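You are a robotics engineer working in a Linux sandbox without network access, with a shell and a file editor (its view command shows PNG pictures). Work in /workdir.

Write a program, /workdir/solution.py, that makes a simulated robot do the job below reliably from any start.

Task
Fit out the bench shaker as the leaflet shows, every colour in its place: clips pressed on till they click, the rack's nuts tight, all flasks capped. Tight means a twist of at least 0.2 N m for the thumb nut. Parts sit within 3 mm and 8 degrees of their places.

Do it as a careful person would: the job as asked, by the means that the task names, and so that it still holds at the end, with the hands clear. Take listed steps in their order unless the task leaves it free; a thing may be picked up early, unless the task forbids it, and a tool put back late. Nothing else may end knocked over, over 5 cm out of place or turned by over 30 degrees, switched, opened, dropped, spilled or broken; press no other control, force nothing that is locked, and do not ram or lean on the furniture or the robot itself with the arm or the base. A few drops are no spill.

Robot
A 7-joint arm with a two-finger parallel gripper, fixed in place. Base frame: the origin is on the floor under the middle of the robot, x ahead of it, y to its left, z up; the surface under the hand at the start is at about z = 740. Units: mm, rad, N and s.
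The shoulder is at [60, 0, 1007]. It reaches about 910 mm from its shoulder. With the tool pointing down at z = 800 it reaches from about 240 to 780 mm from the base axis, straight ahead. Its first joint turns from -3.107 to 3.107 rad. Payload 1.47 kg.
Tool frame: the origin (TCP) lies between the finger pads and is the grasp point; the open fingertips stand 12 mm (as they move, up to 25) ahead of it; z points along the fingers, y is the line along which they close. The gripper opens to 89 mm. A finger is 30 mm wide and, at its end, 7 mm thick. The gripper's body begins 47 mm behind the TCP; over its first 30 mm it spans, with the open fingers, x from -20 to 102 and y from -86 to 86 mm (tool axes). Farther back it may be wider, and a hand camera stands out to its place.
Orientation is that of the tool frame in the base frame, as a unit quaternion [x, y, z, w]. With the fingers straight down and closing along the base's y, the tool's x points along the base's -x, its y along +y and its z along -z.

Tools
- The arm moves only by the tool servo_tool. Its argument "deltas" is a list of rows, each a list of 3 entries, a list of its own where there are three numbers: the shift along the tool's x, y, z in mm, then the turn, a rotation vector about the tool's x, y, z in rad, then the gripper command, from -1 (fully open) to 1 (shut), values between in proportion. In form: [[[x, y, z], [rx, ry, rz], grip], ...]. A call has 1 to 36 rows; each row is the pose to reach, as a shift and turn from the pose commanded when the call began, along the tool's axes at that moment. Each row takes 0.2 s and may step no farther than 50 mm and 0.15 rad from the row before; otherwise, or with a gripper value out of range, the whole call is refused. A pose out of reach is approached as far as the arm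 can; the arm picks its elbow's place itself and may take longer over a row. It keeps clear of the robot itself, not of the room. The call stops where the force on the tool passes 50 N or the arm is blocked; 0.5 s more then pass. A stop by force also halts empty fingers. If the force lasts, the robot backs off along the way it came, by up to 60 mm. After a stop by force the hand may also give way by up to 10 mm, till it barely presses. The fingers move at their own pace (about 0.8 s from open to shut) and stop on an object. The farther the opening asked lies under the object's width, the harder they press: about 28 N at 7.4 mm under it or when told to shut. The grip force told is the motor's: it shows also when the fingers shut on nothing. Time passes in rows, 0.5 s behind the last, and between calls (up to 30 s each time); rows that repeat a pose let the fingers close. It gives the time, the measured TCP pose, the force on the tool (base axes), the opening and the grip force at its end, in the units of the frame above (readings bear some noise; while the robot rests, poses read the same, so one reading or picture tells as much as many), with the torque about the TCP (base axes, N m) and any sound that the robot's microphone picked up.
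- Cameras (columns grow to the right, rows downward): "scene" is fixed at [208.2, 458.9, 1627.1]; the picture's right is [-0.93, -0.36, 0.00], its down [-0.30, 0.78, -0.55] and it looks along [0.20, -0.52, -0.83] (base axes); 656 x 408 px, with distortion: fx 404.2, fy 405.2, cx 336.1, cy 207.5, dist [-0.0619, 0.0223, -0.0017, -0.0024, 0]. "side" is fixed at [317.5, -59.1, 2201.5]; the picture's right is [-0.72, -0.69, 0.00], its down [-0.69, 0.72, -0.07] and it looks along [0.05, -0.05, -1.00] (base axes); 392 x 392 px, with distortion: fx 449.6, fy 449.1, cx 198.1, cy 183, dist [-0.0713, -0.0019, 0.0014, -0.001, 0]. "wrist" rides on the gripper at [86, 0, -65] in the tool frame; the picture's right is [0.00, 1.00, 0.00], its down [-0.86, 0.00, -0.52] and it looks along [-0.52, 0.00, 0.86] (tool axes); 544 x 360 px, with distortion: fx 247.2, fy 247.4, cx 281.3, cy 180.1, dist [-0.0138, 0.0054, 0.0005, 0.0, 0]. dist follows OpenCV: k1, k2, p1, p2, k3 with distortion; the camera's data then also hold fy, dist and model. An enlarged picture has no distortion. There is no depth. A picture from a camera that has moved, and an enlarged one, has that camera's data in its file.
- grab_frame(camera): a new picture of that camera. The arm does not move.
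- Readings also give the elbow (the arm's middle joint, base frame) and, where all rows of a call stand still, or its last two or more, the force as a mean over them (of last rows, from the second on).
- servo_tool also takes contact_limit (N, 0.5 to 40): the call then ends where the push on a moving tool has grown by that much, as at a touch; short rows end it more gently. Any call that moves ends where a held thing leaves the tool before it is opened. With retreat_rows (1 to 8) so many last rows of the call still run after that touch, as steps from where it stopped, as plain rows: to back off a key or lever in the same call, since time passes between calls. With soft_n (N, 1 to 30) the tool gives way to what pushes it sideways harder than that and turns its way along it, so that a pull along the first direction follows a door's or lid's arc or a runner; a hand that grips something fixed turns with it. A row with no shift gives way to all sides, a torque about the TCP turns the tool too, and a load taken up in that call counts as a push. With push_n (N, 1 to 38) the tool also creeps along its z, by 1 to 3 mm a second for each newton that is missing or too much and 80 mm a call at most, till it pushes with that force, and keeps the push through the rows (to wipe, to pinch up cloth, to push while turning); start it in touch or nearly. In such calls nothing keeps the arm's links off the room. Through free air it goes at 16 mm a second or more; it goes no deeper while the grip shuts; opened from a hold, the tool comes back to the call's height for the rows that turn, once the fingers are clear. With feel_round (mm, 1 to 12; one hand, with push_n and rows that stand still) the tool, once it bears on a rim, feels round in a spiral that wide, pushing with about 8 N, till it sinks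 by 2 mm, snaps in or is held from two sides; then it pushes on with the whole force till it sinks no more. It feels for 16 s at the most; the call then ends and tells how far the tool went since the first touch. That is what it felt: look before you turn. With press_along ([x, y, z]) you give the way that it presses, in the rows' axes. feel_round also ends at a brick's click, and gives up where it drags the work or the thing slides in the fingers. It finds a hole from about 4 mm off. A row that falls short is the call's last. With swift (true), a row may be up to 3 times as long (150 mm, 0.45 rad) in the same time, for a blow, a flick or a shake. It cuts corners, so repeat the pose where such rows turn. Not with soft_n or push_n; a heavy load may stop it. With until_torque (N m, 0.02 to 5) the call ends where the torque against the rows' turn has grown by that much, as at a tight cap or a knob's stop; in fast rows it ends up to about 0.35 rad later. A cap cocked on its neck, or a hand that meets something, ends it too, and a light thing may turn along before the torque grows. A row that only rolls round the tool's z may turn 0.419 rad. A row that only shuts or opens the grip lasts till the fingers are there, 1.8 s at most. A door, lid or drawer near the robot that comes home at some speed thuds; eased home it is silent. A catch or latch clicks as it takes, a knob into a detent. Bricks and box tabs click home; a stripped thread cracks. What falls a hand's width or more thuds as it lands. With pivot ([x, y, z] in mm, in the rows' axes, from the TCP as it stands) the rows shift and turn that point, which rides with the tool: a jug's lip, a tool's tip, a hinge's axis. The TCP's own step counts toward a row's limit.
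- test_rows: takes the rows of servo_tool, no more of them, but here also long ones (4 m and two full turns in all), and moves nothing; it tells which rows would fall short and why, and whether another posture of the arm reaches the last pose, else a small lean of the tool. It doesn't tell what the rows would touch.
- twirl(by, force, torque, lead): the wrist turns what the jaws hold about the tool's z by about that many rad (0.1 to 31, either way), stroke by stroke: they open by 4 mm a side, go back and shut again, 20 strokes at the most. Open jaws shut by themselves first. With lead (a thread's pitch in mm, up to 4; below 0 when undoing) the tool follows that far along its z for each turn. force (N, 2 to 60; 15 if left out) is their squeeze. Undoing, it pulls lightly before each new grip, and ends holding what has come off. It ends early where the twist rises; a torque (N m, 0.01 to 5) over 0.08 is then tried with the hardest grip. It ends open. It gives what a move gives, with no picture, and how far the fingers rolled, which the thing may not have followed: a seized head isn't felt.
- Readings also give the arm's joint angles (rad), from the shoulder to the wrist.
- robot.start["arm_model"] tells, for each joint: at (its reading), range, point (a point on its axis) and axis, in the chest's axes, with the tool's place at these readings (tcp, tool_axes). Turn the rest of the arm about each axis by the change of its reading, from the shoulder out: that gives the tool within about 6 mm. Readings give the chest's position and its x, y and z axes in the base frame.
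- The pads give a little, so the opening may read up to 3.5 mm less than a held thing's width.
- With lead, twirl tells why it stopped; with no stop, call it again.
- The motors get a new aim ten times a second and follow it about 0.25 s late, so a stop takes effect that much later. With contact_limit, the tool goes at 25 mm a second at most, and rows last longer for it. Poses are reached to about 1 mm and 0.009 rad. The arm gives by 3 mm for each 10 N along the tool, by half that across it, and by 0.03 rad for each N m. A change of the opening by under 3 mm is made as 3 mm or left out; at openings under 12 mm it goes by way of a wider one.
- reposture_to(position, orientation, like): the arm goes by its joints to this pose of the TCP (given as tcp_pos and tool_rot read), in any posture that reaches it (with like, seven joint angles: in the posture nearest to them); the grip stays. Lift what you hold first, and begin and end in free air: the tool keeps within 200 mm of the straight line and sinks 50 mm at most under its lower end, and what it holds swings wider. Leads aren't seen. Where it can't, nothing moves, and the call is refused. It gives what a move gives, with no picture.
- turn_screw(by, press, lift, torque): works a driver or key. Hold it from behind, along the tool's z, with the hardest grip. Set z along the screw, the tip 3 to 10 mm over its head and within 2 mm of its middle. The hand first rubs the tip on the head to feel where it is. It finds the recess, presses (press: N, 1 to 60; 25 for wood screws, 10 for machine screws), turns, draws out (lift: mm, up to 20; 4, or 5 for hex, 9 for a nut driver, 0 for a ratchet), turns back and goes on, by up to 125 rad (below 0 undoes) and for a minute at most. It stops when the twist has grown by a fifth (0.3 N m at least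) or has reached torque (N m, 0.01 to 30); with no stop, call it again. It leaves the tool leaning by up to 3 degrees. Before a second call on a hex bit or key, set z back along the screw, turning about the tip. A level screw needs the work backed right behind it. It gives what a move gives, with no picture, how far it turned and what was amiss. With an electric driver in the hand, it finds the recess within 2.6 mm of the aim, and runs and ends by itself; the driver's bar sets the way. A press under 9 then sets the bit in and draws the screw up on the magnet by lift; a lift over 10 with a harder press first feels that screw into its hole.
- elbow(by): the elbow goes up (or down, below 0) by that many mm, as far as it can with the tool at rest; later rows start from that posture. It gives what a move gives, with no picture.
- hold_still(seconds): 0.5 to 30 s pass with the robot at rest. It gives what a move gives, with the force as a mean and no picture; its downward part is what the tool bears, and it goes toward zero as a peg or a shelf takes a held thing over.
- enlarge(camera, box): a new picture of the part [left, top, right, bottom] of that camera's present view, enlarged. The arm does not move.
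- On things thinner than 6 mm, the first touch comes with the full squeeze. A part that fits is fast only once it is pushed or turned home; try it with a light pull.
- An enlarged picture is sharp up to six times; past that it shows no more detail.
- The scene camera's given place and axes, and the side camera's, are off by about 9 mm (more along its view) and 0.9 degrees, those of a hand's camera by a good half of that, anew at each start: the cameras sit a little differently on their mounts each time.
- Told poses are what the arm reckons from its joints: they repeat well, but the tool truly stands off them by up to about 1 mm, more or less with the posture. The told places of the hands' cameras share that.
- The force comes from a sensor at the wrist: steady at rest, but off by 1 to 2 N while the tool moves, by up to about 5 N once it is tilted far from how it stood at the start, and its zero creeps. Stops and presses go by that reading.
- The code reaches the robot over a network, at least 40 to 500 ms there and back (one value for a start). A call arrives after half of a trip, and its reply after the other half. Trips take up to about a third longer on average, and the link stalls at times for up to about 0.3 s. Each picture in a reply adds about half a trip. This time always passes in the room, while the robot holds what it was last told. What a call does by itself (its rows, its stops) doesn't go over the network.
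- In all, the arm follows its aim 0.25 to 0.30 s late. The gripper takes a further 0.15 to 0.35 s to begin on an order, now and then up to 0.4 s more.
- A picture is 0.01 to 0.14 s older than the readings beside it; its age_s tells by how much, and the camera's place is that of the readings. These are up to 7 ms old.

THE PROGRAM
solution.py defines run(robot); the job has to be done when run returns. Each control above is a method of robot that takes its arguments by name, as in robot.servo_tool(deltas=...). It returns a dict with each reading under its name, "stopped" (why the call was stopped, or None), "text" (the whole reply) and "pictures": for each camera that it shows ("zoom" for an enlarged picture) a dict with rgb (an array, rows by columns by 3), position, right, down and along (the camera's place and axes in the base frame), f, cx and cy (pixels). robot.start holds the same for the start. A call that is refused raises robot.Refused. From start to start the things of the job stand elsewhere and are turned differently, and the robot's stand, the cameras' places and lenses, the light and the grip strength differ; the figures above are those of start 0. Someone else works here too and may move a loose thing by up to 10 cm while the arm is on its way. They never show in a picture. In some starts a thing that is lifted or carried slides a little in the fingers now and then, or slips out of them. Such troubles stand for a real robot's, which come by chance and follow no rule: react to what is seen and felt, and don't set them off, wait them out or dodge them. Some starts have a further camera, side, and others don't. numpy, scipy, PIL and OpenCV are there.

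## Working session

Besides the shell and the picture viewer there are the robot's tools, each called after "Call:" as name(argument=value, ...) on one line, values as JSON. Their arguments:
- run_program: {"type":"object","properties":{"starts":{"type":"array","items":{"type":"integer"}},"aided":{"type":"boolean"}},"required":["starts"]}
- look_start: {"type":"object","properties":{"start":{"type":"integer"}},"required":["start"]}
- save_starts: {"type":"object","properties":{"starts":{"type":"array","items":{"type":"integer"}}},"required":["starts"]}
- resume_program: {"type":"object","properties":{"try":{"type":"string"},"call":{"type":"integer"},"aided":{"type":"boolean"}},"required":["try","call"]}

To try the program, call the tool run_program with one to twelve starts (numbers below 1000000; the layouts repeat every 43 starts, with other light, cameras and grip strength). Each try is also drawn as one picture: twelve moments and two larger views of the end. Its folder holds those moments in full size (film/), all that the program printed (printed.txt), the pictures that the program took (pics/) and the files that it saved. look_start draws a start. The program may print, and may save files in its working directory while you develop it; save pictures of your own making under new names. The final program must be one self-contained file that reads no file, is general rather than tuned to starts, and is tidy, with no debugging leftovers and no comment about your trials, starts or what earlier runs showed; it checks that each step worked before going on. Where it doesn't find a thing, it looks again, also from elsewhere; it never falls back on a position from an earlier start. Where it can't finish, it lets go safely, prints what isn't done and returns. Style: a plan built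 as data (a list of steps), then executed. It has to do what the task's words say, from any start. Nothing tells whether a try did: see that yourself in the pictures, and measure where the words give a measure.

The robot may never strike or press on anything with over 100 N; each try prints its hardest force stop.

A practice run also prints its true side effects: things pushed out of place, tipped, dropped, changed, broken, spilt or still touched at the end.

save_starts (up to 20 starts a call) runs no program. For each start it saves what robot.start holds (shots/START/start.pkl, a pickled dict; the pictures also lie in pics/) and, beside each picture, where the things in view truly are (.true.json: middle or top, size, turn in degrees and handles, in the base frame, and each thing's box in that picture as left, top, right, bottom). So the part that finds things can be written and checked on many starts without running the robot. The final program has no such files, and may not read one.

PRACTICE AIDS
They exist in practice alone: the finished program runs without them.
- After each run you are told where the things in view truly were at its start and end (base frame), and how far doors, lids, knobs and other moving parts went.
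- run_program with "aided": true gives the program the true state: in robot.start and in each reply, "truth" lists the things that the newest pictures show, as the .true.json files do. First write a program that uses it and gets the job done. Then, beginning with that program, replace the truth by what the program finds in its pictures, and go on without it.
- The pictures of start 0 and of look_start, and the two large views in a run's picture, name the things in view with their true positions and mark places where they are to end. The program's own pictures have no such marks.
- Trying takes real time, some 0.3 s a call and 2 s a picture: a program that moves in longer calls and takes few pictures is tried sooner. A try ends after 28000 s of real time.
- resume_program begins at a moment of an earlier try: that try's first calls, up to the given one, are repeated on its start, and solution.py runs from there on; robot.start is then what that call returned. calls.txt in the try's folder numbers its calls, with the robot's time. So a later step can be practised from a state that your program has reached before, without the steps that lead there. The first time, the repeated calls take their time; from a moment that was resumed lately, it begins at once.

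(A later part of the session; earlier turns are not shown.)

```bash
cd /workdir && cat dev/src/30_vision.py
```

```text
# ------------------------------------------------------------------ pictures

def sample(image, pixels):
    """The image's values at pixel positions of any shape."""
    flat = pixels.reshape(-1, 2).astype(np.float32)
    grid = np.concatenate([flat, np.zeros((1024 - len(flat) % 1024, 2), np.float32)]).reshape(-1, 1024, 2)
    values = cv2.remap(image, grid, None, cv2.INTER_LINEAR).reshape(-1, image.shape[2])
    return values[:len(flat)].reshape(*pixels.shape[:-1], image.shape[2])


def edge_field(image, blur):
    """Per pixel the edge's direction as a double angle; its length nears 1 on clear edges of any contrast."""
    smooth = cv2.GaussianBlur(image, (0, 0), blur)
    gx, gy = (cv2.Sobel(smooth, cv2.CV_32F, *order, scale=1 / 8) for order in ((1, 0), (0, 1)))
    xx, yy, xy = ((a * b).mean(-1) for a, b in ((gx, gx), (gy, gy), (gx, gy)))
    floor = max(6 * np.median(xx + yy), 0.05)
    return np.dstack([xx - yy, 2 * xy]) / (xx + yy + floor)[..., None], np.sqrt(floor)


def normals_of(pixels):
    """The unit normals at the points of edge pieces in a picture."""
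    along = np.gradient(pixels, axis=-2)
    along /= norm(along, axis=-1, keepdims=True) + 1e-9
    return np.stack([along[..., 1], -along[..., 0]], axis=-1)


def double_angle(normals):
    return np.stack([normals[..., 0] ** 2 - normals[..., 1] ** 2, 2 * normals[..., 0] * normals[..., 1]], axis=-1)


def camera_pose(picture):
    axes = Rotation.from_matrix(np.transpose([picture[key] for key in ('right', 'down', 'along')]))
    return pose(picture['position'], axes.as_rotvec())


class View:
    """A picture of the hand camera with the poses of camera and tool."""

    def __init__(self, picture, tool, opening, mount_error):
        self.rgb = picture['rgb'].astype(np.float32)
        self.focal, self.centre = picture['f'], np.array([picture['cx'], picture['cy']])
        self.camera = camera_pose(picture) @ mount_error
        self.tool = tool
        self.hand = (tool, finger_solids(opening))
        self.fields = {}

    @property
    def eye(self):
        return self.camera[:3, 3]

    def project(self, points):
        local = (points - self.eye) @ self.camera[:3, :3]
        return self.centre + self.focal * local[..., :2] / local[..., 2:].clip(1.0)

    def scale(self, point):
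        """Pixels per mm at a point."""
        return self.focal / max((point - self.eye) @ self.camera[:3, 2], 1.0)

    def shows(self, points, obstacles):
        pixels = self.project(points)
        shown = self.frames(pixels)
        shown[shown] = ~Solids([self.hand, *obstacles]).hide(points[shown], self.eye)
        return shown

    def frames(self, pixels):
        return ((pixels > 3) & (pixels < np.array(self.rgb.shape[1::-1]) - 4)).all(-1)

    def field(self, blur):
        if blur not in self.fields:
            self.fields[blur] = edge_field(self.rgb, blur)
        return self.fields[blur]


@dataclass(eq=False)
class Thing:
    shape: Shape
    pose: np.ndarray
    colour: str = ''
    quality: float = 0.0                            # how well its edges met the last pictures, up to 1
    riders: list = field(default_factory=list)      # what is mounted on it

    @property
    def at(self):
        return self.pose[:3, 3]

    @property
    def middle(self):
        return carry(self.pose, self.shape.middle)

    @property
    def body(self):
        return self.pose, self.shape.solids

    def move(self, new_pose):
        for rider in self.riders:
            rider.move(new_pose @ inv(self.pose) @ rider.pose)
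        self.pose = new_pose

    def __str__(self):
        return f'{self.colour} {self.shape.name}'.strip()


def visible_edges(thing, view, obstacles, anywhere=False):
    """The edge pieces of the thing and its riders that the view should show, in the thing's frame.

    With `anywhere`, only what the thing hides of itself is left out.
    """
    group = [thing, *thing.riders]
    edges = np.concatenate([carry(one.pose, one.shape.edges(carry(inv(one.pose), view.eye))) for one in group])
    run, sight = edges[:, 4] - edges[:, 0], edges[:, 2] - view.eye
    edges = edges[norm(np.cross(run, sight), axis=1) > 0.3 * norm(run, axis=1) * norm(sight, axis=1)]
    ends, bodies = edges[:, ::4].reshape(-1, 3), [*(one.body for one in group), *obstacles]
    shown = ~Solids(bodies).hide(ends, view.eye) if anywhere else view.shows(ends, bodies)
    return carry(inv(thing.pose), edges[shown.reshape(-1, 2).all(1)])


def agreement(thing, view, edges, poses, blur):
    """For each of the poses, how well each edge piece lies on an edge of the picture."""
    wanted = double_angle(normals_of(view.project(carry(thing.pose, edges))))[:, 1:4:2]
    points = np.einsum('kij,npj->knpi', poses[:, :3, :3], edges[:, 1:4:2], optimize=True) + poses[:, None, None, :3, 3]
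    return (sample(view.field(blur)[0], view.project(points)) * wanted).sum(-1).mean(-1)


def edge_equations(view, points, tolerance):
    """Looks across each edge piece for the picture's edge.

    Returns by how many pixels it lies off, a weight, the piece's middle, and
    the pixels gained for each mm by which the piece moves.
    """
    pixels = view.project(points)
    normals = normals_of(pixels)
    steps = np.arange(-np.ceil(2.5 * tolerance) - 3, np.ceil(2.5 * tolerance) + 3.1, 0.5)
    profile = sample(view.rgb, pixels[:, :, None] + normals[:, :, None] * steps[:, None]).mean(1)
    slope = 2 * np.sqrt((gaussian_filter1d(profile, 1.8, axis=1, order=1, mode='nearest') ** 2).mean(-1))
    before, here, after = slope[:, :-2], slope[:, 1:-1], slope[:, 2:]
    offsets = steps[1:-1] + 0.25 * (before - after) / np.minimum(before - 2 * here + after, -1e-9)
    peak = (here > before) & (here >= after)
    strength = here ** 2 / (here ** 2 + view.field(1.2)[1] ** 2)
    merit = np.where(peak, strength * np.exp(-0.5 * (np.where(peak, offsets, 0) / tolerance) ** 2), 0)
    best = np.arange(len(points)), merit.argmax(1)
    middle, normal = points[:, 2], normals[:, 2]
    local = (middle - view.eye) @ view.camera[:3, :3]
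    depth = local[:, 2:]
    gain = np.hstack([normal, -(normal * local[:, :2]).sum(1, keepdims=True) / depth]) * view.focal / depth
    return np.where(peak[best], offsets[best], 0), merit[best], middle, gain @ view.camera[:3, :3].T


def motion_gain(frame, points, gain):
    """Pixels gained for a shift and a turn of the points in the given frame."""
    return np.hstack([gain @ frame[:3, :3], np.cross(points - frame[:3, 3], gain) @ frame[:3, :3]])


def try_offsets(thing, views, obstacles, frame, offsets, step):
    """Moves the thing by that one of the offsets (shift and turn in the frame) that suits the views best."""
    moves = np.tile(np.eye(4), (len(offsets), 1, 1))
    moves[:, :3, :3], moves[:, :3, 3] = Rotation.from_rotvec(offsets[:, 3:]).as_matrix(), offsets[:, :3]
    poses = frame @ moves @ inv(frame) @ thing.pose
    score = -1e-6 * norm(offsets, axis=1)
    for view in views:
        edges = visible_edges(thing, view, obstacles)
        if len(edges):
            blur = max(round(0.5 * step * view.scale(thing.at), 1), 1.2)
            score = score + agreement(thing, view, edges, poses, blur).sum(1)
    thing.move(poses[score.argmax()])


def grid(*ranges):
    """All combinations of six (extent, step) ranges about zero; 0 stands for no range."""
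    axes = [np.arange(-round(r[0] / r[1]), round(r[0] / r[1]) + 1) * r[1] if r else [0.0] for r in ranges]
    return np.stack(np.meshgrid(*axes), axis=-1).reshape(-1, 6)


def refine(thing, views, obstacles, spread, frame=None, tolerances=(1.2, 0.8, 0.5, 0.35, 0.25, 0.25)):
    """Fits the thing's pose to the views; `spread` tells how far it may shift and turn in the frame.

    Returns the number of edge pieces that the fit rests on.
    """
    frame = thing.pose if frame is None else frame
    spread = np.maximum(spread, 1e-6)
    seat, change = inv(frame) @ thing.pose, np.zeros(6)
    seen = [(view, edges) for view in views if len(edges := visible_edges(thing, view, obstacles))]
    for tolerance in tolerances:
        normal, pull = np.diag(spread ** -2.0), -change / spread ** 2
        for view, edges in seen:
            scale = view.scale(thing.at)
            offset, weight, points, gain = edge_equations(view, carry(thing.pose, edges), max(tolerance * scale, 0.8))
            gain = motion_gain(frame @ pose(change[:3]), points, gain)
            weight = weight / (0.4 ** 2 + (0.2 * scale) ** 2)
            normal, pull = normal + gain.T @ (gain * weight[:, None]), pull + gain.T @ (offset * weight)
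        change = change + np.linalg.solve(normal, pull)
        thing.move(frame @ pose(change[:3], change[3:]) @ seat)
    scores = [agreement(thing, view, edges, thing.pose[None], 1.2)[0] for view, edges in seen]
    thing.quality = float(np.concatenate([np.zeros(6), *scores]).mean())
    return sum(map(len, scores))


def calibrate(shaker, views):
    """Fits the shaker and the error of the camera's mount together; corrects the views and returns that error."""
    sightings = []
    for view in views:
        alone = Thing(SHAKER, shaker.pose)
        try_offsets(alone, [view], [], alone.pose, grid((24, 2), (24, 2), (16, 4), 0, 0, (0.02, 0.02)), 3.0)
        refine(alone, [view], [], [6, 6, 6, 0.02, 0.02, 0.02], tolerances=(3, 2, 1.5, 1, 0.7, 0.5))
        if alone.quality > 0.5:
            edges = visible_edges(alone, view, [])
            offset, weight, _, _ = edge_equations(view, carry(alone.pose, edges), 0.8)
            pixels = view.project(carry(alone.pose, edges))
            normal = normals_of(pixels)[:, 2]
            sightings.append((view, edges[:, 2], pixels[:, 2] + normal * offset[:, None],
                              normal * np.sqrt(weight)[:, None] / 0.4))
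    if len(sightings) < 4:
        raise Trouble('too few pictures show the shaker')
    # Unknown: the shaker's place and heading, the mount's error, and the arm's own small error in each view.
    spread = np.array([30, 30, 15, 0.1] + [7] * 3 + [0.012] * 3 + ([0.3] * 3 + [0.0012] * 3) * len(sightings))

    def unpack(scaled):
        values = scaled * spread
        return (shaker.pose @ pose(values[:3], (0, 0, values[3])),
                *[pose(six[:3], six[3:]) for six in values[4:].reshape(-1, 6)])

    def misfit(scaled):
        place, error, *wobbles = unpack(scaled)
        return np.concatenate([scaled] + [
            ((view.project(carry(view.camera @ inv(view.camera @ error @ wobble) @ place, points)) - seen) * normal).sum(1)
            for (view, points, seen, normal), wobble in zip(sightings, wobbles)])

    place, error, *_ = unpack(least_squares(misfit, np.zeros(len(spread)), max_nfev=6).x)
    shaker.move(place)
    for view in views:
        view.camera = view.camera @ error
    return error


def search(shape, views, centre, extent, cell, count):
    """The likeliest upright poses of a shape whose foot is level with `centre`, within `extent` of it."""
    steps = np.arange(-round(extent / cell), round(extent / cell) + 1) * cell
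    ground = np.stack([*np.meshgrid(steps, steps), np.zeros((len(steps),) * 2)], axis=-1) + centre
    tops = shape.edges(np.array([0, 0, 1e4]))
    tops = tops[~Solids([(np.eye(4), shape.solids)]).hide(tops[:, 2], np.array([0, 0, 150.0]))]
    levels = (tops[:, 0, 2] / 3).round()
    reach = norm(tops[..., :2], axis=-1).max()
    size = int(reach / cell) + 2
    yaws = np.arange(0, min(shape.period, np.pi), 2.5 * cell / reach) if shape.period else [0.0]
    scores = np.zeros((len(yaws), len(steps), len(steps)), np.float32)
    for level in np.unique(levels):
        edges = tops[levels == level]
        plan_field = 0
        for view in views:
            blurred = cv2.GaussianBlur(view.rgb, (0, 0), max(0.4 * cell * view.scale(centre), 0.5))
            pixels = view.project(ground + (0, 0, edges[..., 2].mean()))
            framed = view.frames(pixels)
            if framed.any():
                plan = cv2.remap(blurred, pixels.astype(np.float32), None, cv2.INTER_LINEAR, None, cv2.BORDER_REFLECT)
                plan_field = plan_field + edge_field(plan, 0.9)[0] * framed[..., None].astype(np.float32)
        if np.isscalar(plan_field):
            return []
        for score, yaw in zip(scores, yaws):
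            flat = carry(spin(yaw), edges)[..., :2] / cell
            kernel = np.zeros((2 * size + 1, 2 * size + 1, 2), np.float32)
            column, row = (flat.reshape(-1, 2).round().astype(int) + size).T
            np.add.at(kernel, (row, column), double_angle(normals_of(flat)).reshape(-1, 2))
            for k in range(2):
                score += cv2.filter2D(plan_field[..., k], -1, kernel[..., k], borderType=cv2.BORDER_CONSTANT)
    best = scores.max(0)
    rows, columns = np.nonzero(best == maximum_filter(best, int(14 / cell) | 1))
    order = np.argsort(-best[rows, columns])[:count]
    return [pose(ground[row, column], (0, 0, yaws[scores[:, row, column].argmax()]))
            for row, column in zip(rows[order], columns[order])]


def resting_places(shape, relief, centre, extent):
    """Yields each attitude in which a shape can lie near `centre`, with the places of its middle where it can."""
    points = skin(shape.solids, 4.0) - shape.middle
    radius = norm(points, axis=1).max()
    step = np.clip(np.degrees(3.5 / radius), 5, 12)
    tilts = np.arange(shape.lying % (1.5 * step), 175, 1.5 * step)
    tilts = deg([0, *tilts[tilts > 5], 180])
    spins = np.arange(0, shape.period, shape.period / (4 if radius < 50 else 2)) if shape.period else [0.0]
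    inner, border = round(extent / relief.CELL), int(radius / relief.CELL) + 1
    steps = np.arange(-inner - border, inner + border + 1) * relief.CELL
    plan = np.stack(np.meshgrid(steps, steps, indexing='ij'), axis=-1) + centre[:2]
    ground, size = relief.heights[relief.cells(plan)], 2 * inner + 1
    plan = plan[border:-border, border:-border]

    def height(attitude):
        turned = carry(attitude, points)
        turned = turned[np.argsort(turned[:, 2])]
        flat = turned[:, :2] * (1 - 3 / norm(turned[:, :2], axis=1, keepdims=True).clip(3))
        cells = (flat / relief.CELL).round().astype(int) + border
        lowest = np.unique((cells // 2) @ (1000, 1), return_index=True)[1]
        found = np.zeros((size, size), np.float32)
        for (row, column), depth in zip(cells[lowest], turned[lowest, 2].tolist()):
            np.maximum(found, ground[row:row + size, column:column + size] - depth, out=found)
        return found

    for own_turn, azimuth in itertools.product(spins, deg(np.arange(0, 359, step))):
        attitudes = [spin(azimuth) @ tip(tilt) @ spin(own_turn) for tilt in tilts]
        heights = np.array([height(attitude) for attitude in attitudes])
        for k, attitude in enumerate(attitudes):
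            repeated = k in (0, len(tilts) - 1) and (own_turn > 0 or azimuth > shape.period)
            stable = heights[k] <= heights[max(k - 1, 0):k + 2].min(0)
            if stable.any() and not repeated:
                yield attitude, np.column_stack([plan[stable], heights[k][stable]])


def search_fallen(shape, views, centre, rests, count):
    """The likeliest poses of a shape among its resting places."""
    found = []
    for attitude, places in rests:
        model = Thing(shape, pose(centre) @ attitude @ pose(-shape.middle))
        edges = [carry(model.pose, visible_edges(model, view, [], anywhere=True)) - centre for view in views]
        pieces = sum(map(len, edges))
        for stride, kept in ((pieces // 40 + 1, 300), (1, 12)):
            votes = np.zeros(len(places))
            for view, seen in zip(views, edges):
                wanted = double_angle(normals_of(view.project(seen[::stride] + centre)))[:, 2]
                field = view.field(max(round(view.scale(centre), 1), 1.2))[0]
                votes += (sample(field, view.project(seen[::stride, 2] + places[:, None])) * wanted).sum((1, 2))
            order = np.argsort(-votes)[:kept]
            places, votes = places[order], votes[order]
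        found += [(vote / (pieces + 20), place, attitude) for vote, place in zip(votes, places)]
    chosen = []
    for _, place, attitude in sorted(found, key=lambda one: -one[0]):
        if all(norm(place - other) > 8 or tilt_between(attitude, its) > deg(25) for other, its in chosen):
            chosen.append((place, attitude))
            if len(chosen) == count:
                break
    return [pose(place) @ attitude @ pose(-shape.middle) for place, attitude in chosen]


def colour_of(thing, views, obstacles):
    """The median colour of the thing's painted points."""
    points = carry(thing.pose, thing.shape.paint)
    seen = [sample(view.rgb, view.project(points))[view.shows(points, [thing.body, *obstacles])] for view in views]
    seen = np.concatenate(seen)
    return np.median(seen, axis=0) if len(seen) else np.zeros(3)


def turn_hollow_to_foot(cap, views, obstacles):
    """A cap's edges fit either way round; its open end is the one that is darker inside than at the lip."""
    evidence = 0.0
    for view, (height, sign) in itertools.product(views, ((-0.2, 1), (25.2, -1))):
        inside, lip = (carry(cap.pose, np.vstack([rim(radius, height)[:, 0] for radius in radii]))
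                       for radii in ((3, 6, 8, 10), (12.8,)))
        if view.shows(inside, [cap.body, *obstacles]).mean() > 0.7:
            dark, bright = (np.percentile(sample(view.rgb, view.project(points)).max(-1), share) + 3
                            for points, share in ((inside, 20), (lip, 50)))
            facing = abs(cap.pose[:3, 2] @ (view.eye - cap.middle)) / norm(view.eye - cap.middle)
            evidence += sign * facing * (np.log(bright / dark) - 0.5)
            note('hollow', sign, round(facing, 2), round(np.log(bright / dark), 2))
    if evidence < 0:
        cap.move(cap.pose @ pose(2 * CAP.middle, (np.pi, 0, 0)))


HUES = {'red': 0, 'orange': 24, 'yellow': 46, 'green': 138, 'blue': 215, 'purple': 272, 'pink': 340}
TUBE_COLOURS = ('white', 'black', 'orange', 'purple', 'pink')
FLASK_COLOURS = ('red', 'yellow', 'green', 'blue')


def colour_name(rgb, dark_grey, choices):
    """Which of the choices the colour is, or ''; `dark_grey` is the platform's colour in the same light."""
    hue, saturation, value = cv2.cvtColor(np.float32([[rgb / dark_grey]]), cv2.COLOR_RGB2HSV)[0, 0]
    if saturation < 0.19:
        name = 'white' if value > 1.5 else 'black'
        return name if name in choices else ''
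    miss, name = min((abs(wrapped(hue - HUES[name], 360)), name) for name in choices if name in HUES)
    return name if miss < 28 else ''


def find_drawing(view):
    """The leaflet's drawing from above, a dark four-cornered patch on paper; None if the view does not show it."""
    bright = cv2.GaussianBlur(view.rgb, (0, 0), 0.7).max(-1)
    paper = cv2.morphologyEx(bright, cv2.MORPH_CLOSE, np.ones((int(view.focal / 3.5) | 1,) * 2))
    lens = np.array([[view.focal, 0, view.centre[0]], [0, view.focal, view.centre[1]], [0, 0, 1]])
    corners = DRAWING_SCALE * np.array([(85, 156, 0), (85, -156, 0), (-85, -156, 0), (-85, 156, 0)], float)
    found = []
    for contour in cv2.findContours(np.uint8(bright < 0.5 * paper), cv2.RETR_LIST, cv2.CHAIN_APPROX_NONE)[0]:
        hull = cv2.convexHull(contour)
        quad = cv2.approxPolyDP(hull, 0.03 * cv2.arcLength(hull, True), True)[:, 0].astype(float)
        if len(quad) != 4 or cv2.contourArea(hull) < (view.focal / 12) ** 2:
            continue
        for first in range(4):
            _, turns, places, _ = cv2.solvePnPGeneric(corners, np.roll(quad, first, 0), lens, None,
                                                      flags=cv2.SOLVEPNP_IPPE)
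            for turn, place in zip(turns, places):
                drawing = Thing(DRAWING, view.camera @ pose(place.ravel(), turn.ravel()))
                if drawing.pose[2, 0] > 0.6 and drawing.pose[2, 2] > 0 and abs(drawing.pose[2, 1]) < 0.2:
                    refine(drawing, [view], [], [15, 15, 15, 0.1, 0.1, 0.1], tolerances=(2.5, 1.5, 1, 0.6, 0.4))
                    found.append(drawing)
    return max((drawing for drawing in found if drawing.quality > 0.55), key=lambda one: one.quality, default=None)


def read_drawing(drawing, view):
    """The colours of the tubes and of the flasks from left to right; None unless each shows once."""
    def ink(x, y, radius):
        points = carry(drawing.pose, DRAWING_SCALE * rim(radius, 0, x, y)[:, 0])
        return np.median(sample(view.rgb, view.project(points)), axis=0)

    paper = ink(0, -190, 8)
    tubes = [colour_name(ink(THREADED_STUDS[0][0], y, 3), paper / 3.5, TUBE_COLOURS) for y in SOCKETS]
    flasks = [colour_name(ink(x, y, 7), paper / 3.5, FLASK_COLOURS) for x, y in SNAP_STUDS]
    return (tubes, flasks) if set(tubes) == set(TUBE_COLOURS) and set(flasks) == set(FLASK_COLOURS) else None
```

```bash
cd /workdir && cat dev/src/40_arm.py dev/src/50_bench.py
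```

```text
# ------------------------------------------------------------------ the arm

FULLY_OPEN = 88.8
FINGERS_DOWN = tip(np.pi)
STRETCH = 638.0                     # the farthest from the shoulder that the wrist is sent


def tool_pose(at, yaw, lean=0.0):
    """The camera looks toward `yaw`; a lean above 0 raises it and points the fingers to its side."""
    return pose(at, (0, 0, yaw)) @ FINGERS_DOWN @ tip(lean)


def above(tool, height):
    return shift(z=height) @ tool


class Arm:
    """Moves, grips and takes pictures.

    Ways are laid out in bearings: azimuth and radius about the shoulder, height, the hand's
    twist against the azimuth (which the last joint allows from about 0 to 2 pi), and its tilt.
    """

    def __init__(self, robot):
        self.robot = robot
        start = robot.start
        self.shoulder = np.add(start['chest position'], start['arm_model']['point'][0])
        self.grip_command = -1.0
        self.clicks = 0
        self.out_of_reach = []      # poses that the robot has declined
        self.read(start)
        self.lens = start['pictures'].get('wrist') or robot.grab_frame(camera='wrist')['pictures']['wrist']
        self.mount_error = np.eye(4)
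        self.mount = inv(self.tool) @ camera_pose(self.lens)

    def read(self, reply):
        self.reply = reply
        self.tool = pose(reply['tcp_pos'], Rotation.from_quat(reply['tool_rot']).as_rotvec())
        self.opening = min(max(reply['opening'], 0.0), FULLY_OPEN)
        self.joints = reply['joint angles']
        self.clicks += any(sound in str(reply.get('heard')) for sound in ('snap', 'click'))
        return reply

    # -- what it can reach

    def bearings(self, tool):
        x, y, _ = tool[:3, 3] - self.shoulder
        azimuth, yaw = np.arctan2(y, x), yaw_of(tool)
        twist = (yaw - azimuth) % (2 * np.pi)
        if tool is self.tool and abs(twist - np.pi) > deg(155):
            twist += 2 * np.pi * round((np.pi - self.joints[6] - twist) / (2 * np.pi))
        return np.r_[azimuth, np.hypot(x, y), tool[2, 3], twist, turn_of(inv(tool_pose((0, 0, 0), yaw)) @ tool)]

    def pose_at(self, bearings):
        azimuth, radius, height, twist = bearings[:4]
        at = self.shoulder * (1, 1, 0) + radius * heading(azimuth) + (0, 0, height)
        return tool_pose(at, azimuth + twist) @ pose(turn=bearings[4:])

    def stretch(self, tools):
        """How far from the shoulder the wrist has to be for each pose."""
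        away = np.einsum('...i,...ij->...j', self.shoulder - tools[..., :3, 3], tools[..., :3, :3]) + (0, 0, 247)
        return np.hypot(away[..., 2], np.hypot(away[..., 0], away[..., 1]) - 76)

    def strain(self, tools, from_twist=np.pi):
        """How awkward each pose is for the arm; infinite if it is out of reach."""
        x, y, _ = np.moveaxis(tools[..., :3, 3] - self.shoulder, -1, 0)
        twist = (np.arctan2(-tools[..., 0, 1], tools[..., 1, 1]) - np.arctan2(y, x)) % (2 * np.pi)
        stretch, tilt = self.stretch(tools), np.arccos(np.clip(-tools[..., 2, 2], -1, 1))
        fine = ((stretch < STRETCH) & (np.hypot(x, y) > 200) & (abs(twist - np.pi) < deg(150))
                & (tilt < deg(100)) & (abs(tools[..., 2, 1]) < 0.83))
        for declined in self.out_of_reach:
            fine &= ((norm(tools[..., :3, 3] - declined[:3, 3], axis=-1) > 90)
                     | ((tools[..., :3, :3] * declined[:3, :3]).sum((-1, -2)) < 1 + 2 * np.cos(deg(22))))
        return np.where(fine, (stretch - 615).clip(0) / 10 + tilt / deg(8) + abs(twist - from_twist) / 5, np.inf)

    def way(self, corners, step=32.0, turn=0.11):
        """Poses from one set of bearings to the next, no farther apart than the step and the turn."""
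        poses = []
        for start, end in zip(corners, corners[1:]):
            change = end - start
            length = norm([change[0] * max(start[1], end[1]), *change[1:3]])
            count = int(max(length / step, (abs(change[0] + change[3]) + norm(change[4:])) / turn)) + 1
            poses += [self.pose_at(start + change * min(k / count, 1)) for k in range(1, count + 2)]
        return poses

    def rows(self, poses):
        steps = inv(self.tool) @ np.array(poses)
        return [[step[:3, 3].tolist(), turn_of(step).tolist(), self.grip_command] for step in steps]

    def can_follow(self, poses):
        """Asks the robot, without moving."""
        some = poses[::-(len(poses) // 36 + 1)][::-1]
        return 'would fall short' not in self.robot.test_rows(deltas=self.rows(some))

    # -- moving

    def follow(self, poses, **guard):
        """Goes through the poses; returns whether it got to the end."""
        for first in range(0, len(poses), 30):
            some = poses[first:first + 30]
            stopped = self.read(self.robot.servo_tool(deltas=self.rows(some), **guard))['stopped']
            miss = inv(some[-1]) @ self.tool
            if stopped or norm(miss[:3, 3]) > 14 or norm(turn_of(miss)) > 0.035:
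                return False
        return True

    def go(self, goal, step=20.0, **guard):
        """Goes to a pose near by and lets the arm settle there."""
        return self.follow(self.way([self.bearings(self.tool), self.bearings(goal)], step) + [goal], **guard)

    def lower(self, goal, force):
        """Goes down to a pose, slowly over its last part, and on till it pushes with that force."""
        stages = [self.bearings(one) for one in (self.tool, above(goal, 3), above(goal, -5))]
        self.follow(self.way(stages[:2], 2.5)[:-1] + self.way(stages[1:], 0.85), contact_limit=force)

    def unwind(self):
        """Takes the ordinary posture, fingers down; the hand has to be well up."""
        azimuth, radius, height = self.bearings(self.tool)[:3]
        goal = self.pose_at(np.array([azimuth, np.clip(radius, 380, 560), height, np.pi, 0, 0, 0]))
        self.read(self.robot.reposture_to(
            position=goal[:3, 3].tolist(), orientation=Rotation.from_matrix(goal[:3, :3]).as_quat().tolist(),
            like=[azimuth, 0.0, 0.0, 1.8, 0.0, 1.3, 0.0]))

    def grip(self, opening):
        self.grip_command = float(np.clip(1 - 2 * opening / FULLY_OPEN, -1, 1))
        self.follow([self.tool])

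    # -- looking

    def camera_at(self, eye, yaw, slope):
        """The tool's pose that puts the camera at `eye`, with the part of its picture that the
        fingers leave free looking toward `yaw`, by `slope` off the vertical."""
        tool = tool_pose((0, 0, 0), yaw, deg(15) - slope)
        return pose(eye - carry(tool, self.mount[:3, 3])) @ tool

    def look(self, points=None):
        """A view without distortion, enlarged to the part that holds the points."""
        size = np.array(self.lens['rgb'].shape[1::-1])
        low, high = np.zeros(2), size
        if points is not None:
            local = carry(inv(self.tool @ self.mount @ self.mount_error), points)
            pixels = self.lens['f'] * local[:, :2] / local[:, 2:].clip(10) + (self.lens['cx'], self.lens['cy'])
            pixels = pixels.clip(0, size)
            span = size * np.clip(((np.ptp(pixels, axis=0) + 12) / size).max(), 0.2, 1)
            low = ((pixels.min(0) + pixels.max(0) - span) / 2).clip(0, size - span)
            high = low + span
        picture = self.robot.enlarge(camera='wrist', box=[int(value) for value in (*low, *high)])['pictures']['zoom']
        self.tool = camera_pose(picture) @ inv(self.mount)
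        return View(picture, self.tool, self.opening, self.mount_error)


# ------------------------------------------------------------------ the bench

@dataclass
class Grip:
    """A place on a part where the fingers can close, along the y axis of its frame."""
    frame: np.ndarray
    width: float
    cost: float = 0.0
    roll: float = 0.0               # of the hand as it takes hold; the part then rights itself in the fingers


@dataclass
class Handling:
    """How a kind of part is found, held and put in place."""
    count: int
    least_quality: float            # of a fit that is believed
    entry: float                    # from the first touch of its holder down to its place
    grips: list
    stances: list                   # to lay it down for a new grip: (tilt as it is let go, tilt at rest)
    colours: tuple = ()
    holder: Shape = None            # in or on which it stands in its tray
    lying_turn: float = 0.0         # about its own axis, when it lies on its side


HANDLING = {
    RACK: Handling(1, 0.55, 23, [
        *[Grip(shift(x, 0, 22), 30.0, abs(x) / 20) for x in (0, -14, 14, -28, 28, -42, 42)],
        *[Grip(shift(x, 0, 28), 30.0, 8 + abs(x) / 20, deg(roll)) for x in (0, -20, 20) for roll in (-26, -14, 14, 26)],
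        Grip(shift(z=5), 33.8, 6), Grip(pose((0, 8, 16.5), (-np.pi / 2, 0, 0)), 33.0, 6)],
        [(0, 0), (40, 0), (125, 90)], lying_turn=np.pi / 2),
    FLASK: Handling(4, 0.55, 21, [Grip(shift(z=70), 22.0)], [(0, 0), (20, 0), (102, 102)], FLASK_COLOURS),
    CLIP: Handling(4, 0.50, 7, [Grip(shift(z=28), 59.7), Grip(shift(z=4) @ spin(np.pi / 4), 57.2, 6)],
                   [(0, 0), (25, 0), (93, 93)], lying_turn=np.pi / 4),
    CAP: Handling(4, 0.50, 22, [Grip(shift(z=19), 28.4), Grip(shift(z=12.5), 28.4, 1), Grip(shift(z=6), 28.4, 2)],
                  [(0, 0), (20, 0), (90, 90), (105, 90), (180, 180)], FLASK_COLOURS),
    TUBE: Handling(5, 0.42, 27, [Grip(shift(z=90), 19.0)], [(89, 89), (70, 89)], TUBE_COLOURS, CUP),
    NUT: Handling(2, 0.40, 9, [Grip(shift(z=37), 26.0), Grip(shift(z=15), 16.0, 6)],
                  [(0, 0), (80.5, 80.5), (105, 80.5)], holder=PEG),
}
ALL_ROUND = (45, 135, 225, 315)     # twists of the hand for views from four sides


def sits_at(part, place):
    """Whether a part is within 3 mm and 8 degrees of a place."""
    offset = inv(place) @ part.pose
    turn = wrapped(yaw_of(offset), part.shape.period) if part.shape.period else 0
    return norm(offset[:3, 3]) < 3 and max(tilt_between(place, part.pose), abs(turn)) < deg(8)


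class Bench:
    """What stands where, and the looking and travelling that depend on it."""

    def __init__(self, robot):
        self.arm = Arm(robot)
        self.top = Thing(BENCH, shift(z=self.arm.shoulder[2] - 267))
        self.shaker = self.drawing = self.dark_grey = None
        self.trays, self.holders, self.parts = [], [], []
        self.berths = []            # (shape, pose) of all places where a part fits in or on something
        self.gone = set()           # (shape, colour) of parts that a search of the whole bench has not found
        self.load = None            # the part in the hand
        self.hold = None            # its pose in the tool frame
        self.held_width = 0.0

    # -- room to move

    def things(self, *without):
        things = [self.top, self.shaker, self.drawing, *self.trays, *self.holders, *self.parts]
        return [thing for thing in things if thing is not None and thing not in without]

    def obstacles(self, *without):
        return [thing.body for thing in self.things(*without)]

    def room(self, *without):
        """A function that tells, for a pose and an opening, how clear the fingertips and the rest of the hand are."""
        solids = Solids(self.obstacles(self.load, *without))
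        return lambda tool, opening: [solids.distance(carry(tool, points)) for points in hand_skin(round(opening))]

    def relief(self, *without, ceiling=np.inf):
        points = np.concatenate([carry(thing.pose, thing.shape.fine_skin) for thing in self.things(self.top, *without)])
        return Relief(points[points[:, 2] < ceiling], self.shaker.at, self.top.at[2])

    def high_way(self, goal):
        """The corners of the empty hand's way, up and over to a pose, that leaves the most room."""
        arm, room = self.arm, self.room()
        start, end = arm.bearings(arm.tool), arm.bearings(goal)

        def raised(bearings, height):
            bearings = np.r_[bearings[:2], max(height, bearings[2]), bearings[3:]]
            while arm.stretch(arm.pose_at(bearings)) > STRETCH and bearings[1] > 300:
                bearings[1] -= 5
            return bearings

        def cost(corners):
            poses = arm.way(corners, 20.0)
            if arm.stretch(np.array(poses)).max() > STRETCH + 6:
                return np.inf
            clear = np.array([min(room(one, arm.opening)) for one in poses])
            return ((25 - clear).clip(0) ** 2).sum() / 20 + 1000 * (clear < 1).sum() + len(poses) / 4

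        ways = []
        for height, inward in itertools.product((160, 210, 260, 310), (0, 130)):
            height += self.top.at[2]
            first, last = raised(start, height), raised(end, height)
            middle = raised((first + last) / 2, height)
            middle[1] = max(middle[1] - inward, 260)
            ways.append([start, first, middle, last, end])
        return min(ways, key=cost)

    def travel(self, goal):
        arm, corners = self.arm, self.high_way(goal)
        if not (arm.follow(arm.way(corners[:-1])) and arm.go(goal, 32.0)):
            raise Trouble(f'the arm has not got where it was sent ({arm.reply["stopped"] or "out of reach"})')

    def low_way(self, goal, margin):
        """The way for the load to a pose, as low and over as even ground as can be, so that a slip does little harm.

        It is the cheapest way through a lattice of rows (along which the hand turns), lanes and layers.
        """
        arm, relief = self.arm, self.relief(self.load)
        start, end = arm.bearings(arm.tool), arm.bearings(goal)
        span = (goal - arm.tool)[:3, 3]
        count = int(max(norm(span[:2]) / 10, (abs(end[3] - start[3]) + norm(end[4:] - start[4:])) / 0.12)) + 1
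        axes = np.array([span * (1, 1, 0) / count, 10 * heading(np.arctan2(span[1], span[0]) + np.pi / 2), (0, 0, 8)])
        first, last = np.array([5, 20, 6 + round(max(-span[2], 0) / 8)]), np.array([5 + count, 20, 0])
        last[2] = first[2] + round(span[2] / 8)
        size = (count + 11, 41, max(first[2], last[2]) + 20)
        places = goal[:3, 3] + (np.moveaxis(np.indices(size), 0, -1) - last) @ axes

        def turned(row):
            return arm.pose_at(start + (end - start) * np.clip((row - first[0]) / count, 0, 1))[:3, :3]

        load = carry(self.hold, self.load.shape.skin)
        body = np.vstack([load, *hand_skin(round(arm.opening))])
        radius = min(norm(np.ptp(self.load.shape.corners, axis=0)[:2]) / 3, 35)
        tight, roomy, landing = relief.highest(5), relief.highest(14), relief.lowest(radius + 15)
        rough = (relief.highest(radius) - relief.lowest(radius)).clip(0, 35)
        risk = np.zeros(size)
        for row, here in enumerate(places):
            tools = np.tile(np.eye(4), (*size[1:], 1, 1))
            tools[..., :3, :3], tools[..., :3, 3] = turned(row), here
            points, hanging = body @ turned(row).T, load @ turned(row).T
            cells, under = relief.cells(here[:, :1] + points), relief.cells(here + hanging.mean(0))
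            blocked, close = (here[..., 2] < (heights[cells] - points[:, 2]).max(1, keepdims=True) + margin
< truncated lines 295-314 >
...rm.opening < self.held_width - 5:
            raise Trouble(f'the {self.load} has slipped out of the fingers')

    def bring(self, goal):
        """Carries the load to a pose, feeling for what may be in the way."""
        arm = self.arm
        for margin in (12, 18, 28, 40, 50):
            arrived = arm.follow(self.low_way(goal, margin), contact_limit=5)
            self.check_load()
            if arrived:
                return
            note('touched', arm.reply['stopped'], arm.reply['contact_force'])
            arm.go(above(arm.tool, 12), 5.0, contact_limit=25)
            self.check_load()
        raise Trouble(f'the {self.load} cannot be carried to its place')

    def visit(self, target, twist, slope, distance):
        """Points the camera at the target, at that slope off the vertical or the nearest one that works."""
        arm, room = self.arm, self.room()
        yaw = arm.bearings(pose(target))[0] + deg(twist)
        for tried in sorted(range(-25, 61, 5), key=lambda one: abs(one - slope)):
            sight = heading(yaw) * np.sin(deg(tried)) - (0, 0, np.cos(deg(tried)))
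            tool = arm.camera_at(target - distance * sight, yaw, deg(tried))
            if arm.strain(tool) < np.inf and min(room(tool, arm.opening)) > 20:
                self.travel(tool)
                return True
        return False

    # -- finding things

    def find_shaker(self):
        """Looks over the bench, direction by direction, till the platform shows."""
        arm = self.arm
        level = self.top.at[2] + BENCH_DEPTH
        for azimuth in (10, 45, -25, 80, -60):
            self.travel(arm.pose_at(np.array([deg(azimuth), 330, level + 330, deg(32), 0, deg(-5), 0])))
            view = arm.look()
            ahead = arm.shoulder * (1, 1, 0) + 480 * heading(deg(azimuth)) + (0, 0, level)
            found = []
            for place in search(SHAKER, [view], ahead, 450, 3.0, 6):
                faces_away = place[:2, 0] @ (place[:2, 3] - arm.shoulder[:2]) < 0
                found.append(Thing(SHAKER, place @ spin(np.pi * faces_away)))
                refine(found[-1], [view], [], [10, 10, 8, 0, 0, 0.1], tolerances=(5, 3, 2, 1.5, 1))
            best = max(found, key=lambda one: one.quality)
            if best.quality > 0.55 and view.frames(view.project(carry(best.pose, SHAKER.corners))).mean() > 0.7:
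                return best
        raise Trouble('the shaker is not to be seen')

    def calibrate_camera(self):
        """Looks at the platform from all round, which tells how the camera sits on the hand."""
        views = []
        for twist, slope, distance in ((45, 35, 290), (100, 10, 270), (150, -10, 250), (180, 25, 210),
                                       (220, 5, 230), (265, 20, 260), (315, 35, 290)):
            if self.visit(self.shaker.at, twist, slope, distance):
                views.append(self.arm.look(carry(self.shaker.pose, SHAKER.corners * (0.9, 1, 0))))
        self.arm.mount_error = calibrate(self.shaker, views)
        self.dark_grey = colour_of(self.shaker, views, [])
        self.top.move(self.shaker.pose @ shift(z=-BENCH_DEPTH))

    def read_leaflet(self):
        """The colours of the tubes and of the flasks, from left to right."""
        for along, twist in ((-100, 320), (-100, 40), (-250, 310), (80, 50), (0, 280), (-200, 80)):
            if self.visit(carry(self.shaker.pose, (200, along, -20)), twist, 40, 380):
                drawing = find_drawing(self.arm.look())
                if drawing:
                    view = self.arm.look(carry(drawing.pose, DRAWING_SCALE * 1.5 * SHAKER.corners * (1, 1, 0)))
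                    self.drawing = find_drawing(view) or self.drawing
                    colours = self.drawing and read_drawing(self.drawing, view)
                    if colours:
                        return colours
        raise Trouble('the leaflet cannot be read')

    def survey(self, centre, half_sizes, twists, slope=20, distance=350):
        """Views from several sides of a box about a point, which stands square to the shaker."""
        box = carry(pose(centre, turn_of(self.shaker.pose)), list(itertools.product((-1, 1), repeat=3)) * np.array(half_sizes))
        twists = sorted(twists, reverse=bool(self.arm.bearings(self.arm.tool)[3] > np.pi))
        return [self.arm.look(box) for twist in twists if self.visit(centre, twist, slope, distance)]

    def find_tray(self, centre, views):
        tray, obstacles = Thing(TRAY, pose(centre, turn_of(self.shaker.pose))), self.obstacles()
        try_offsets(tray, views, obstacles, tray.pose, grid((45, 3), (45, 3), 0, 0, 0, (0.12, 0.02)), 4.0)
        refine(tray, views, obstacles, [5, 5, 0, 0, 0, 0.05], tolerances=(3, 2, 1.5, 1))
        note('tray', round(tray.quality, 2), (inv(self.shaker.pose) @ tray.pose)[:3, 3])
        if tray.quality > 0.6:
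            self.trays.append(tray)

    def judge(self, part, views, spread, tolerances):
        """Fits a supposed part to the views and names its colour; its quality is 0 if it cannot be a new part."""
        shape, obstacles, colours = part.shape, self.obstacles(), HANDLING[part.shape].colours
        support = refine(part, views, obstacles, spread, part.pose @ pose(shape.middle), tolerances)
        part.quality *= min(support / (0.25 * len(views) * len(shape.edges(np.array([0, 300, 300.0])))), 1)
        if colours:
            part.colour = colour_name(colour_of(part, views, obstacles), self.dark_grey, colours)
        twin = any(norm(one.middle - part.middle) < 15 or (colours and one.colour == part.colour)
                   for one in self.stock(shape))
        if twin or bool(colours) != bool(part.colour):
            part.quality = 0.0
        return part

    def standing(self, shape, views, centre, extent):
        """What may be parts of a shape that stand on the ground about a point."""
        solids, core = Solids([one.body for one in (self.shaker, *self.parts)]), shape.skin * 0.6 + (0, 0, 3)
        places = search(shape, views, centre, extent, 1.5 if shape is RACK else 1.0, 2 * HANDLING[shape].count + 8)
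        spread = [3, 3, 1.5, 0, 0, 0.1 * bool(shape.period)]
        return [self.judge(Thing(shape, place), views, spread, (2, 1.2, 0.8, 0.6))
                for place in places if solids.distance(carry(place, core)) > 0]

    def fallen(self, shape, views, centre, extent):
        """What may be parts of a shape that lie anyhow about a point, the likeliest first."""
        bench_level = self.top.at[2]
        rests = list(resting_places(shape, self.relief(), centre, extent))
        if abs(carry(inv(self.shaker.pose), centre)[1]) < 190 + extent:         # the platform's sides overhang
            rests += [(attitude, places[low]) for attitude, places
                      in resting_places(shape, self.relief(ceiling=bench_level + 60), centre, extent)
                      if (low := (places[:, 2] < bench_level + 45)
                          & (abs(carry(inv(self.shaker.pose), places)[:, 1]) < 215)).any()]
        places = search_fallen(shape, views, centre, rests, 16)
        places += [place for kind, place in self.berths if kind is shape and norm((place[:3, 3] - centre)[:2]) < 1.5 * extent]
        found = []
        for part in [Thing(shape, place) for place in places]:
            if shape.period:
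                turns = grid(0, 0, 0, 0, 0, (shape.period / 2, 0.05))
                try_offsets(part, views, self.obstacles(), part.pose, turns, 2.0)
            found.append(self.judge(part, views, [3, 3, 3, 0.15, 0.15, 0.15 * bool(shape.period)],
                                    (2, 1.2, 0.8, 0.5, 0.35, 0.25)))
        found.sort(key=lambda one: -one.quality)
        note('fallen', [(str(p), round(p.quality, 2), p.middle.round().tolist(), round(np.degrees(tilt_between(p.pose, np.eye(4))))) for p in found[:4]])
        return found

    def add(self, part):
        self.parts.append(part)
        holder = HANDLING[part.shape].holder
        stands_in_tray = tilt_between(part.pose, np.eye(4)) < deg(8) and part.at[2] < self.top.at[2] + 8
        if holder and stands_in_tray and all(norm(one.at - part.at) > 10 for one in self.holders):
            self.holders.append(Thing(holder, pose(part.at)))
            self.berths.append((part.shape, pose(part.at)))

    def stock(self, shape):
        return [part for part in self.parts if part.shape is shape]

    def take_stock(self):
        """Finds the trays on either side of the shaker and the parts in them; looks again if any are missing."""
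        sides = [carry(self.shaker.pose, (-60, side * 315, -TRAY_DEPTH)) for side in (-1, 1)]
        for extent, twists in ((150, (70, 180, 290)), (190, ALL_ROUND)):
            missing = [shape for shape, handling in HANDLING.items() if len(self.stock(shape)) < handling.count]
            if not missing:
                return
            views = [self.survey(centre + (0, 0, 25), (extent, 0.8 * extent, 25), twists, 20, 330) for centre in sides]
            for centre, seen in zip(sides, views):
                if all(norm(tray.at - centre) > 100 for tray in self.trays):
                    self.find_tray(centre, seen)
            for shape in missing:
                found = [part for centre, seen in zip(sides, views) for part in self.standing(shape, seen, centre, extent + 60)]
                note('spot', [(str(p), round(p.quality, 2), p.at.round().tolist()) for p in sorted(found, key=lambda one: -one.quality) if p.quality > .25])
                for part in sorted(found, key=lambda one: -one.quality):
                    known = self.stock(shape)
                    is_new = all(norm(one.at - part.at) > 20 and not (part.colour and one.colour == part.colour)
                                 for one in known)
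                    if is_new and len(known) < HANDLING[shape].count and part.quality > HANDLING[shape].least_quality:
                        self.add(part)

    def inspect(self, shape, colour, middle):
        """Looks closely, from all round, for a part about a point; takes it into stock and returns it, or None."""
        reach = norm(np.ptp(shape.corners, axis=0)) / 2 + 12
        views = self.survey(middle, (0.7 * reach, 0.7 * reach, 10), ALL_ROUND, 35, 230)
        for part in self.fallen(shape, views, middle, 24):
            if part.colour == colour and part.quality > HANDLING[shape].least_quality:
                if shape is CAP:
                    turn_hollow_to_foot(part, views, self.obstacles())
                note('found', part, round(part.quality, 2), part.middle, 'tilt', round(np.degrees(tilt_between(part.pose, np.eye(4)))), truth_off(part))
                self.add(part)
                return part
        return None

    def hunt(self, shape, colour, near):
        """Looks for a part about a point, then all over the bench; takes it into stock and returns it, or None."""
        if (shape, colour) in self.gone:
            return None
        tiles = [carry(self.shaker.pose, (x, y, 0)) for x in (-150, 70) for y in (-400, -200, 0, 200, 400)]
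        for centre in [near] + sorted(tiles, key=lambda tile: norm((tile - near)[:2])):
            centre = np.r_[centre[:2], self.top.at[2] + 50]
            views = self.survey(centre, (115, 115, 40), ALL_ROUND, 25, 320)
            likely = [part for part in self.fallen(shape, views, centre, 130)
                      if part.colour == colour and part.quality > 0.7 * HANDLING[shape].least_quality] if views else []
            for k, guess in enumerate(likely[:3]):
                if all(norm(guess.middle - other.middle) > 20 for other in likely[:k]):
                    if part := self.inspect(shape, colour, guess.middle):
                        return part
        self.gone.add((shape, colour))
        return None

    def find_again(self, part, close_by=False):
        """Finds a part that is not where it was; returns it as a new thing in stock, or None."""
        self.parts.remove(part)
        if part in self.shaker.riders:
            self.shaker.riders.remove(part)
        return ((close_by and self.inspect(part.shape, part.colour, part.middle))
                or self.hunt(part.shape, part.colour, part.middle))

    # -- close looks

    def sight(self, part, reach):
        """Corrects the place and heading of a part under the hand; returns whether it is there."""
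        shape, frame = part.shape, pose(part.middle)
        corners = carry(part.pose, shape.corners)
        view = self.arm.look(corners + reach * np.sign(corners - part.middle) * (1, 1, 0))
        obstacles, before = self.obstacles(part), part.pose
        has_heading = bool(shape.period) or abs(part.pose[2, 2]) < 0.9
        turns = (reach / 60, 0.02) if has_heading else 0
        try_offsets(part, [view], obstacles, frame, grid((reach, 1), (reach, 1), 0, 0, 0, turns), 1.0)
        refine(part, [view], obstacles, [2, 2, 0.3, 0, 0, 0.05 * has_heading], frame)
        if part.quality < 0.72 * HANDLING[shape].least_quality:
            part.move(before)
        return part.pose is not before

    def sight_load(self):
        """Corrects how the load sits in the fingers, in which it can slide and swing."""
        arm, part = self.arm, self.load
        view = arm.look(carry(arm.tool @ self.hold, part.shape.corners * 1.15))
        pinch = arm.tool @ shift(z=tip_ahead(arm.opening) - 6)
        steady, slid = (Thing(part.shape, arm.tool @ self.hold) for _ in range(2))
        obstacles = self.obstacles(part)
        askew, turn = abs(self.hold[0, 2]), 0.01 * bool(part.shape.period)
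        refine(steady, [view], obstacles, [1, 0.5, 0.3 + askew, 0.003, 0.01 + 0.03 * askew, turn], pinch)
        try_offsets(slid, [view], obstacles, pinch, grid((6, 1), 0, (8, 1), 0, (0.24, 0.03), 0), 1.0)
        refine(slid, [view], obstacles, [2, 0.5, 2, 0.003, 0.05, turn], pinch)
        best = slid if slid.quality > steady.quality + 0.06 else steady
        note('load', part, 'q', round(steady.quality, 2), round(slid.quality, 2), *[(lambda m: (m[:3, 3].round(1), np.degrees(turn_of(m)).round(1)))(inv(pinch) @ one.pose @ inv(arm.tool @ self.hold) @ pinch) for one in (steady, slid)])
        if best.quality > 0.6 * HANDLING[part.shape].least_quality:
            self.hold = inv(arm.tool) @ best.pose
        part.move(arm.tool @ self.hold)

    def sight_shaker(self, seat):
        """Corrects the shaker's pose by what shows of it round a seat."""
        shaker = self.shaker
        frame = shaker.pose @ seat
        around = np.array([(x, y, z) for x in (-70, 70) for y in (-70, 70) for z in (0, 20)])
        view = self.arm.look(carry(shaker.pose, (seat[:3, 3] * (1, 1, 0) + around).clip((-90, -160, 0), (90, 160, 99))))
        refine(shaker, [view], self.obstacles(shaker, *shaker.riders), [1.5, 1.5, 0.1, 0, 0, 0.003], frame)
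        note('shaker q', round(shaker.quality, 2), 'moved', (inv(frame) @ shaker.pose @ seat)[:3, 3], np.degrees(yaw_of(inv(frame) @ shaker.pose @ seat)).round(2))
```

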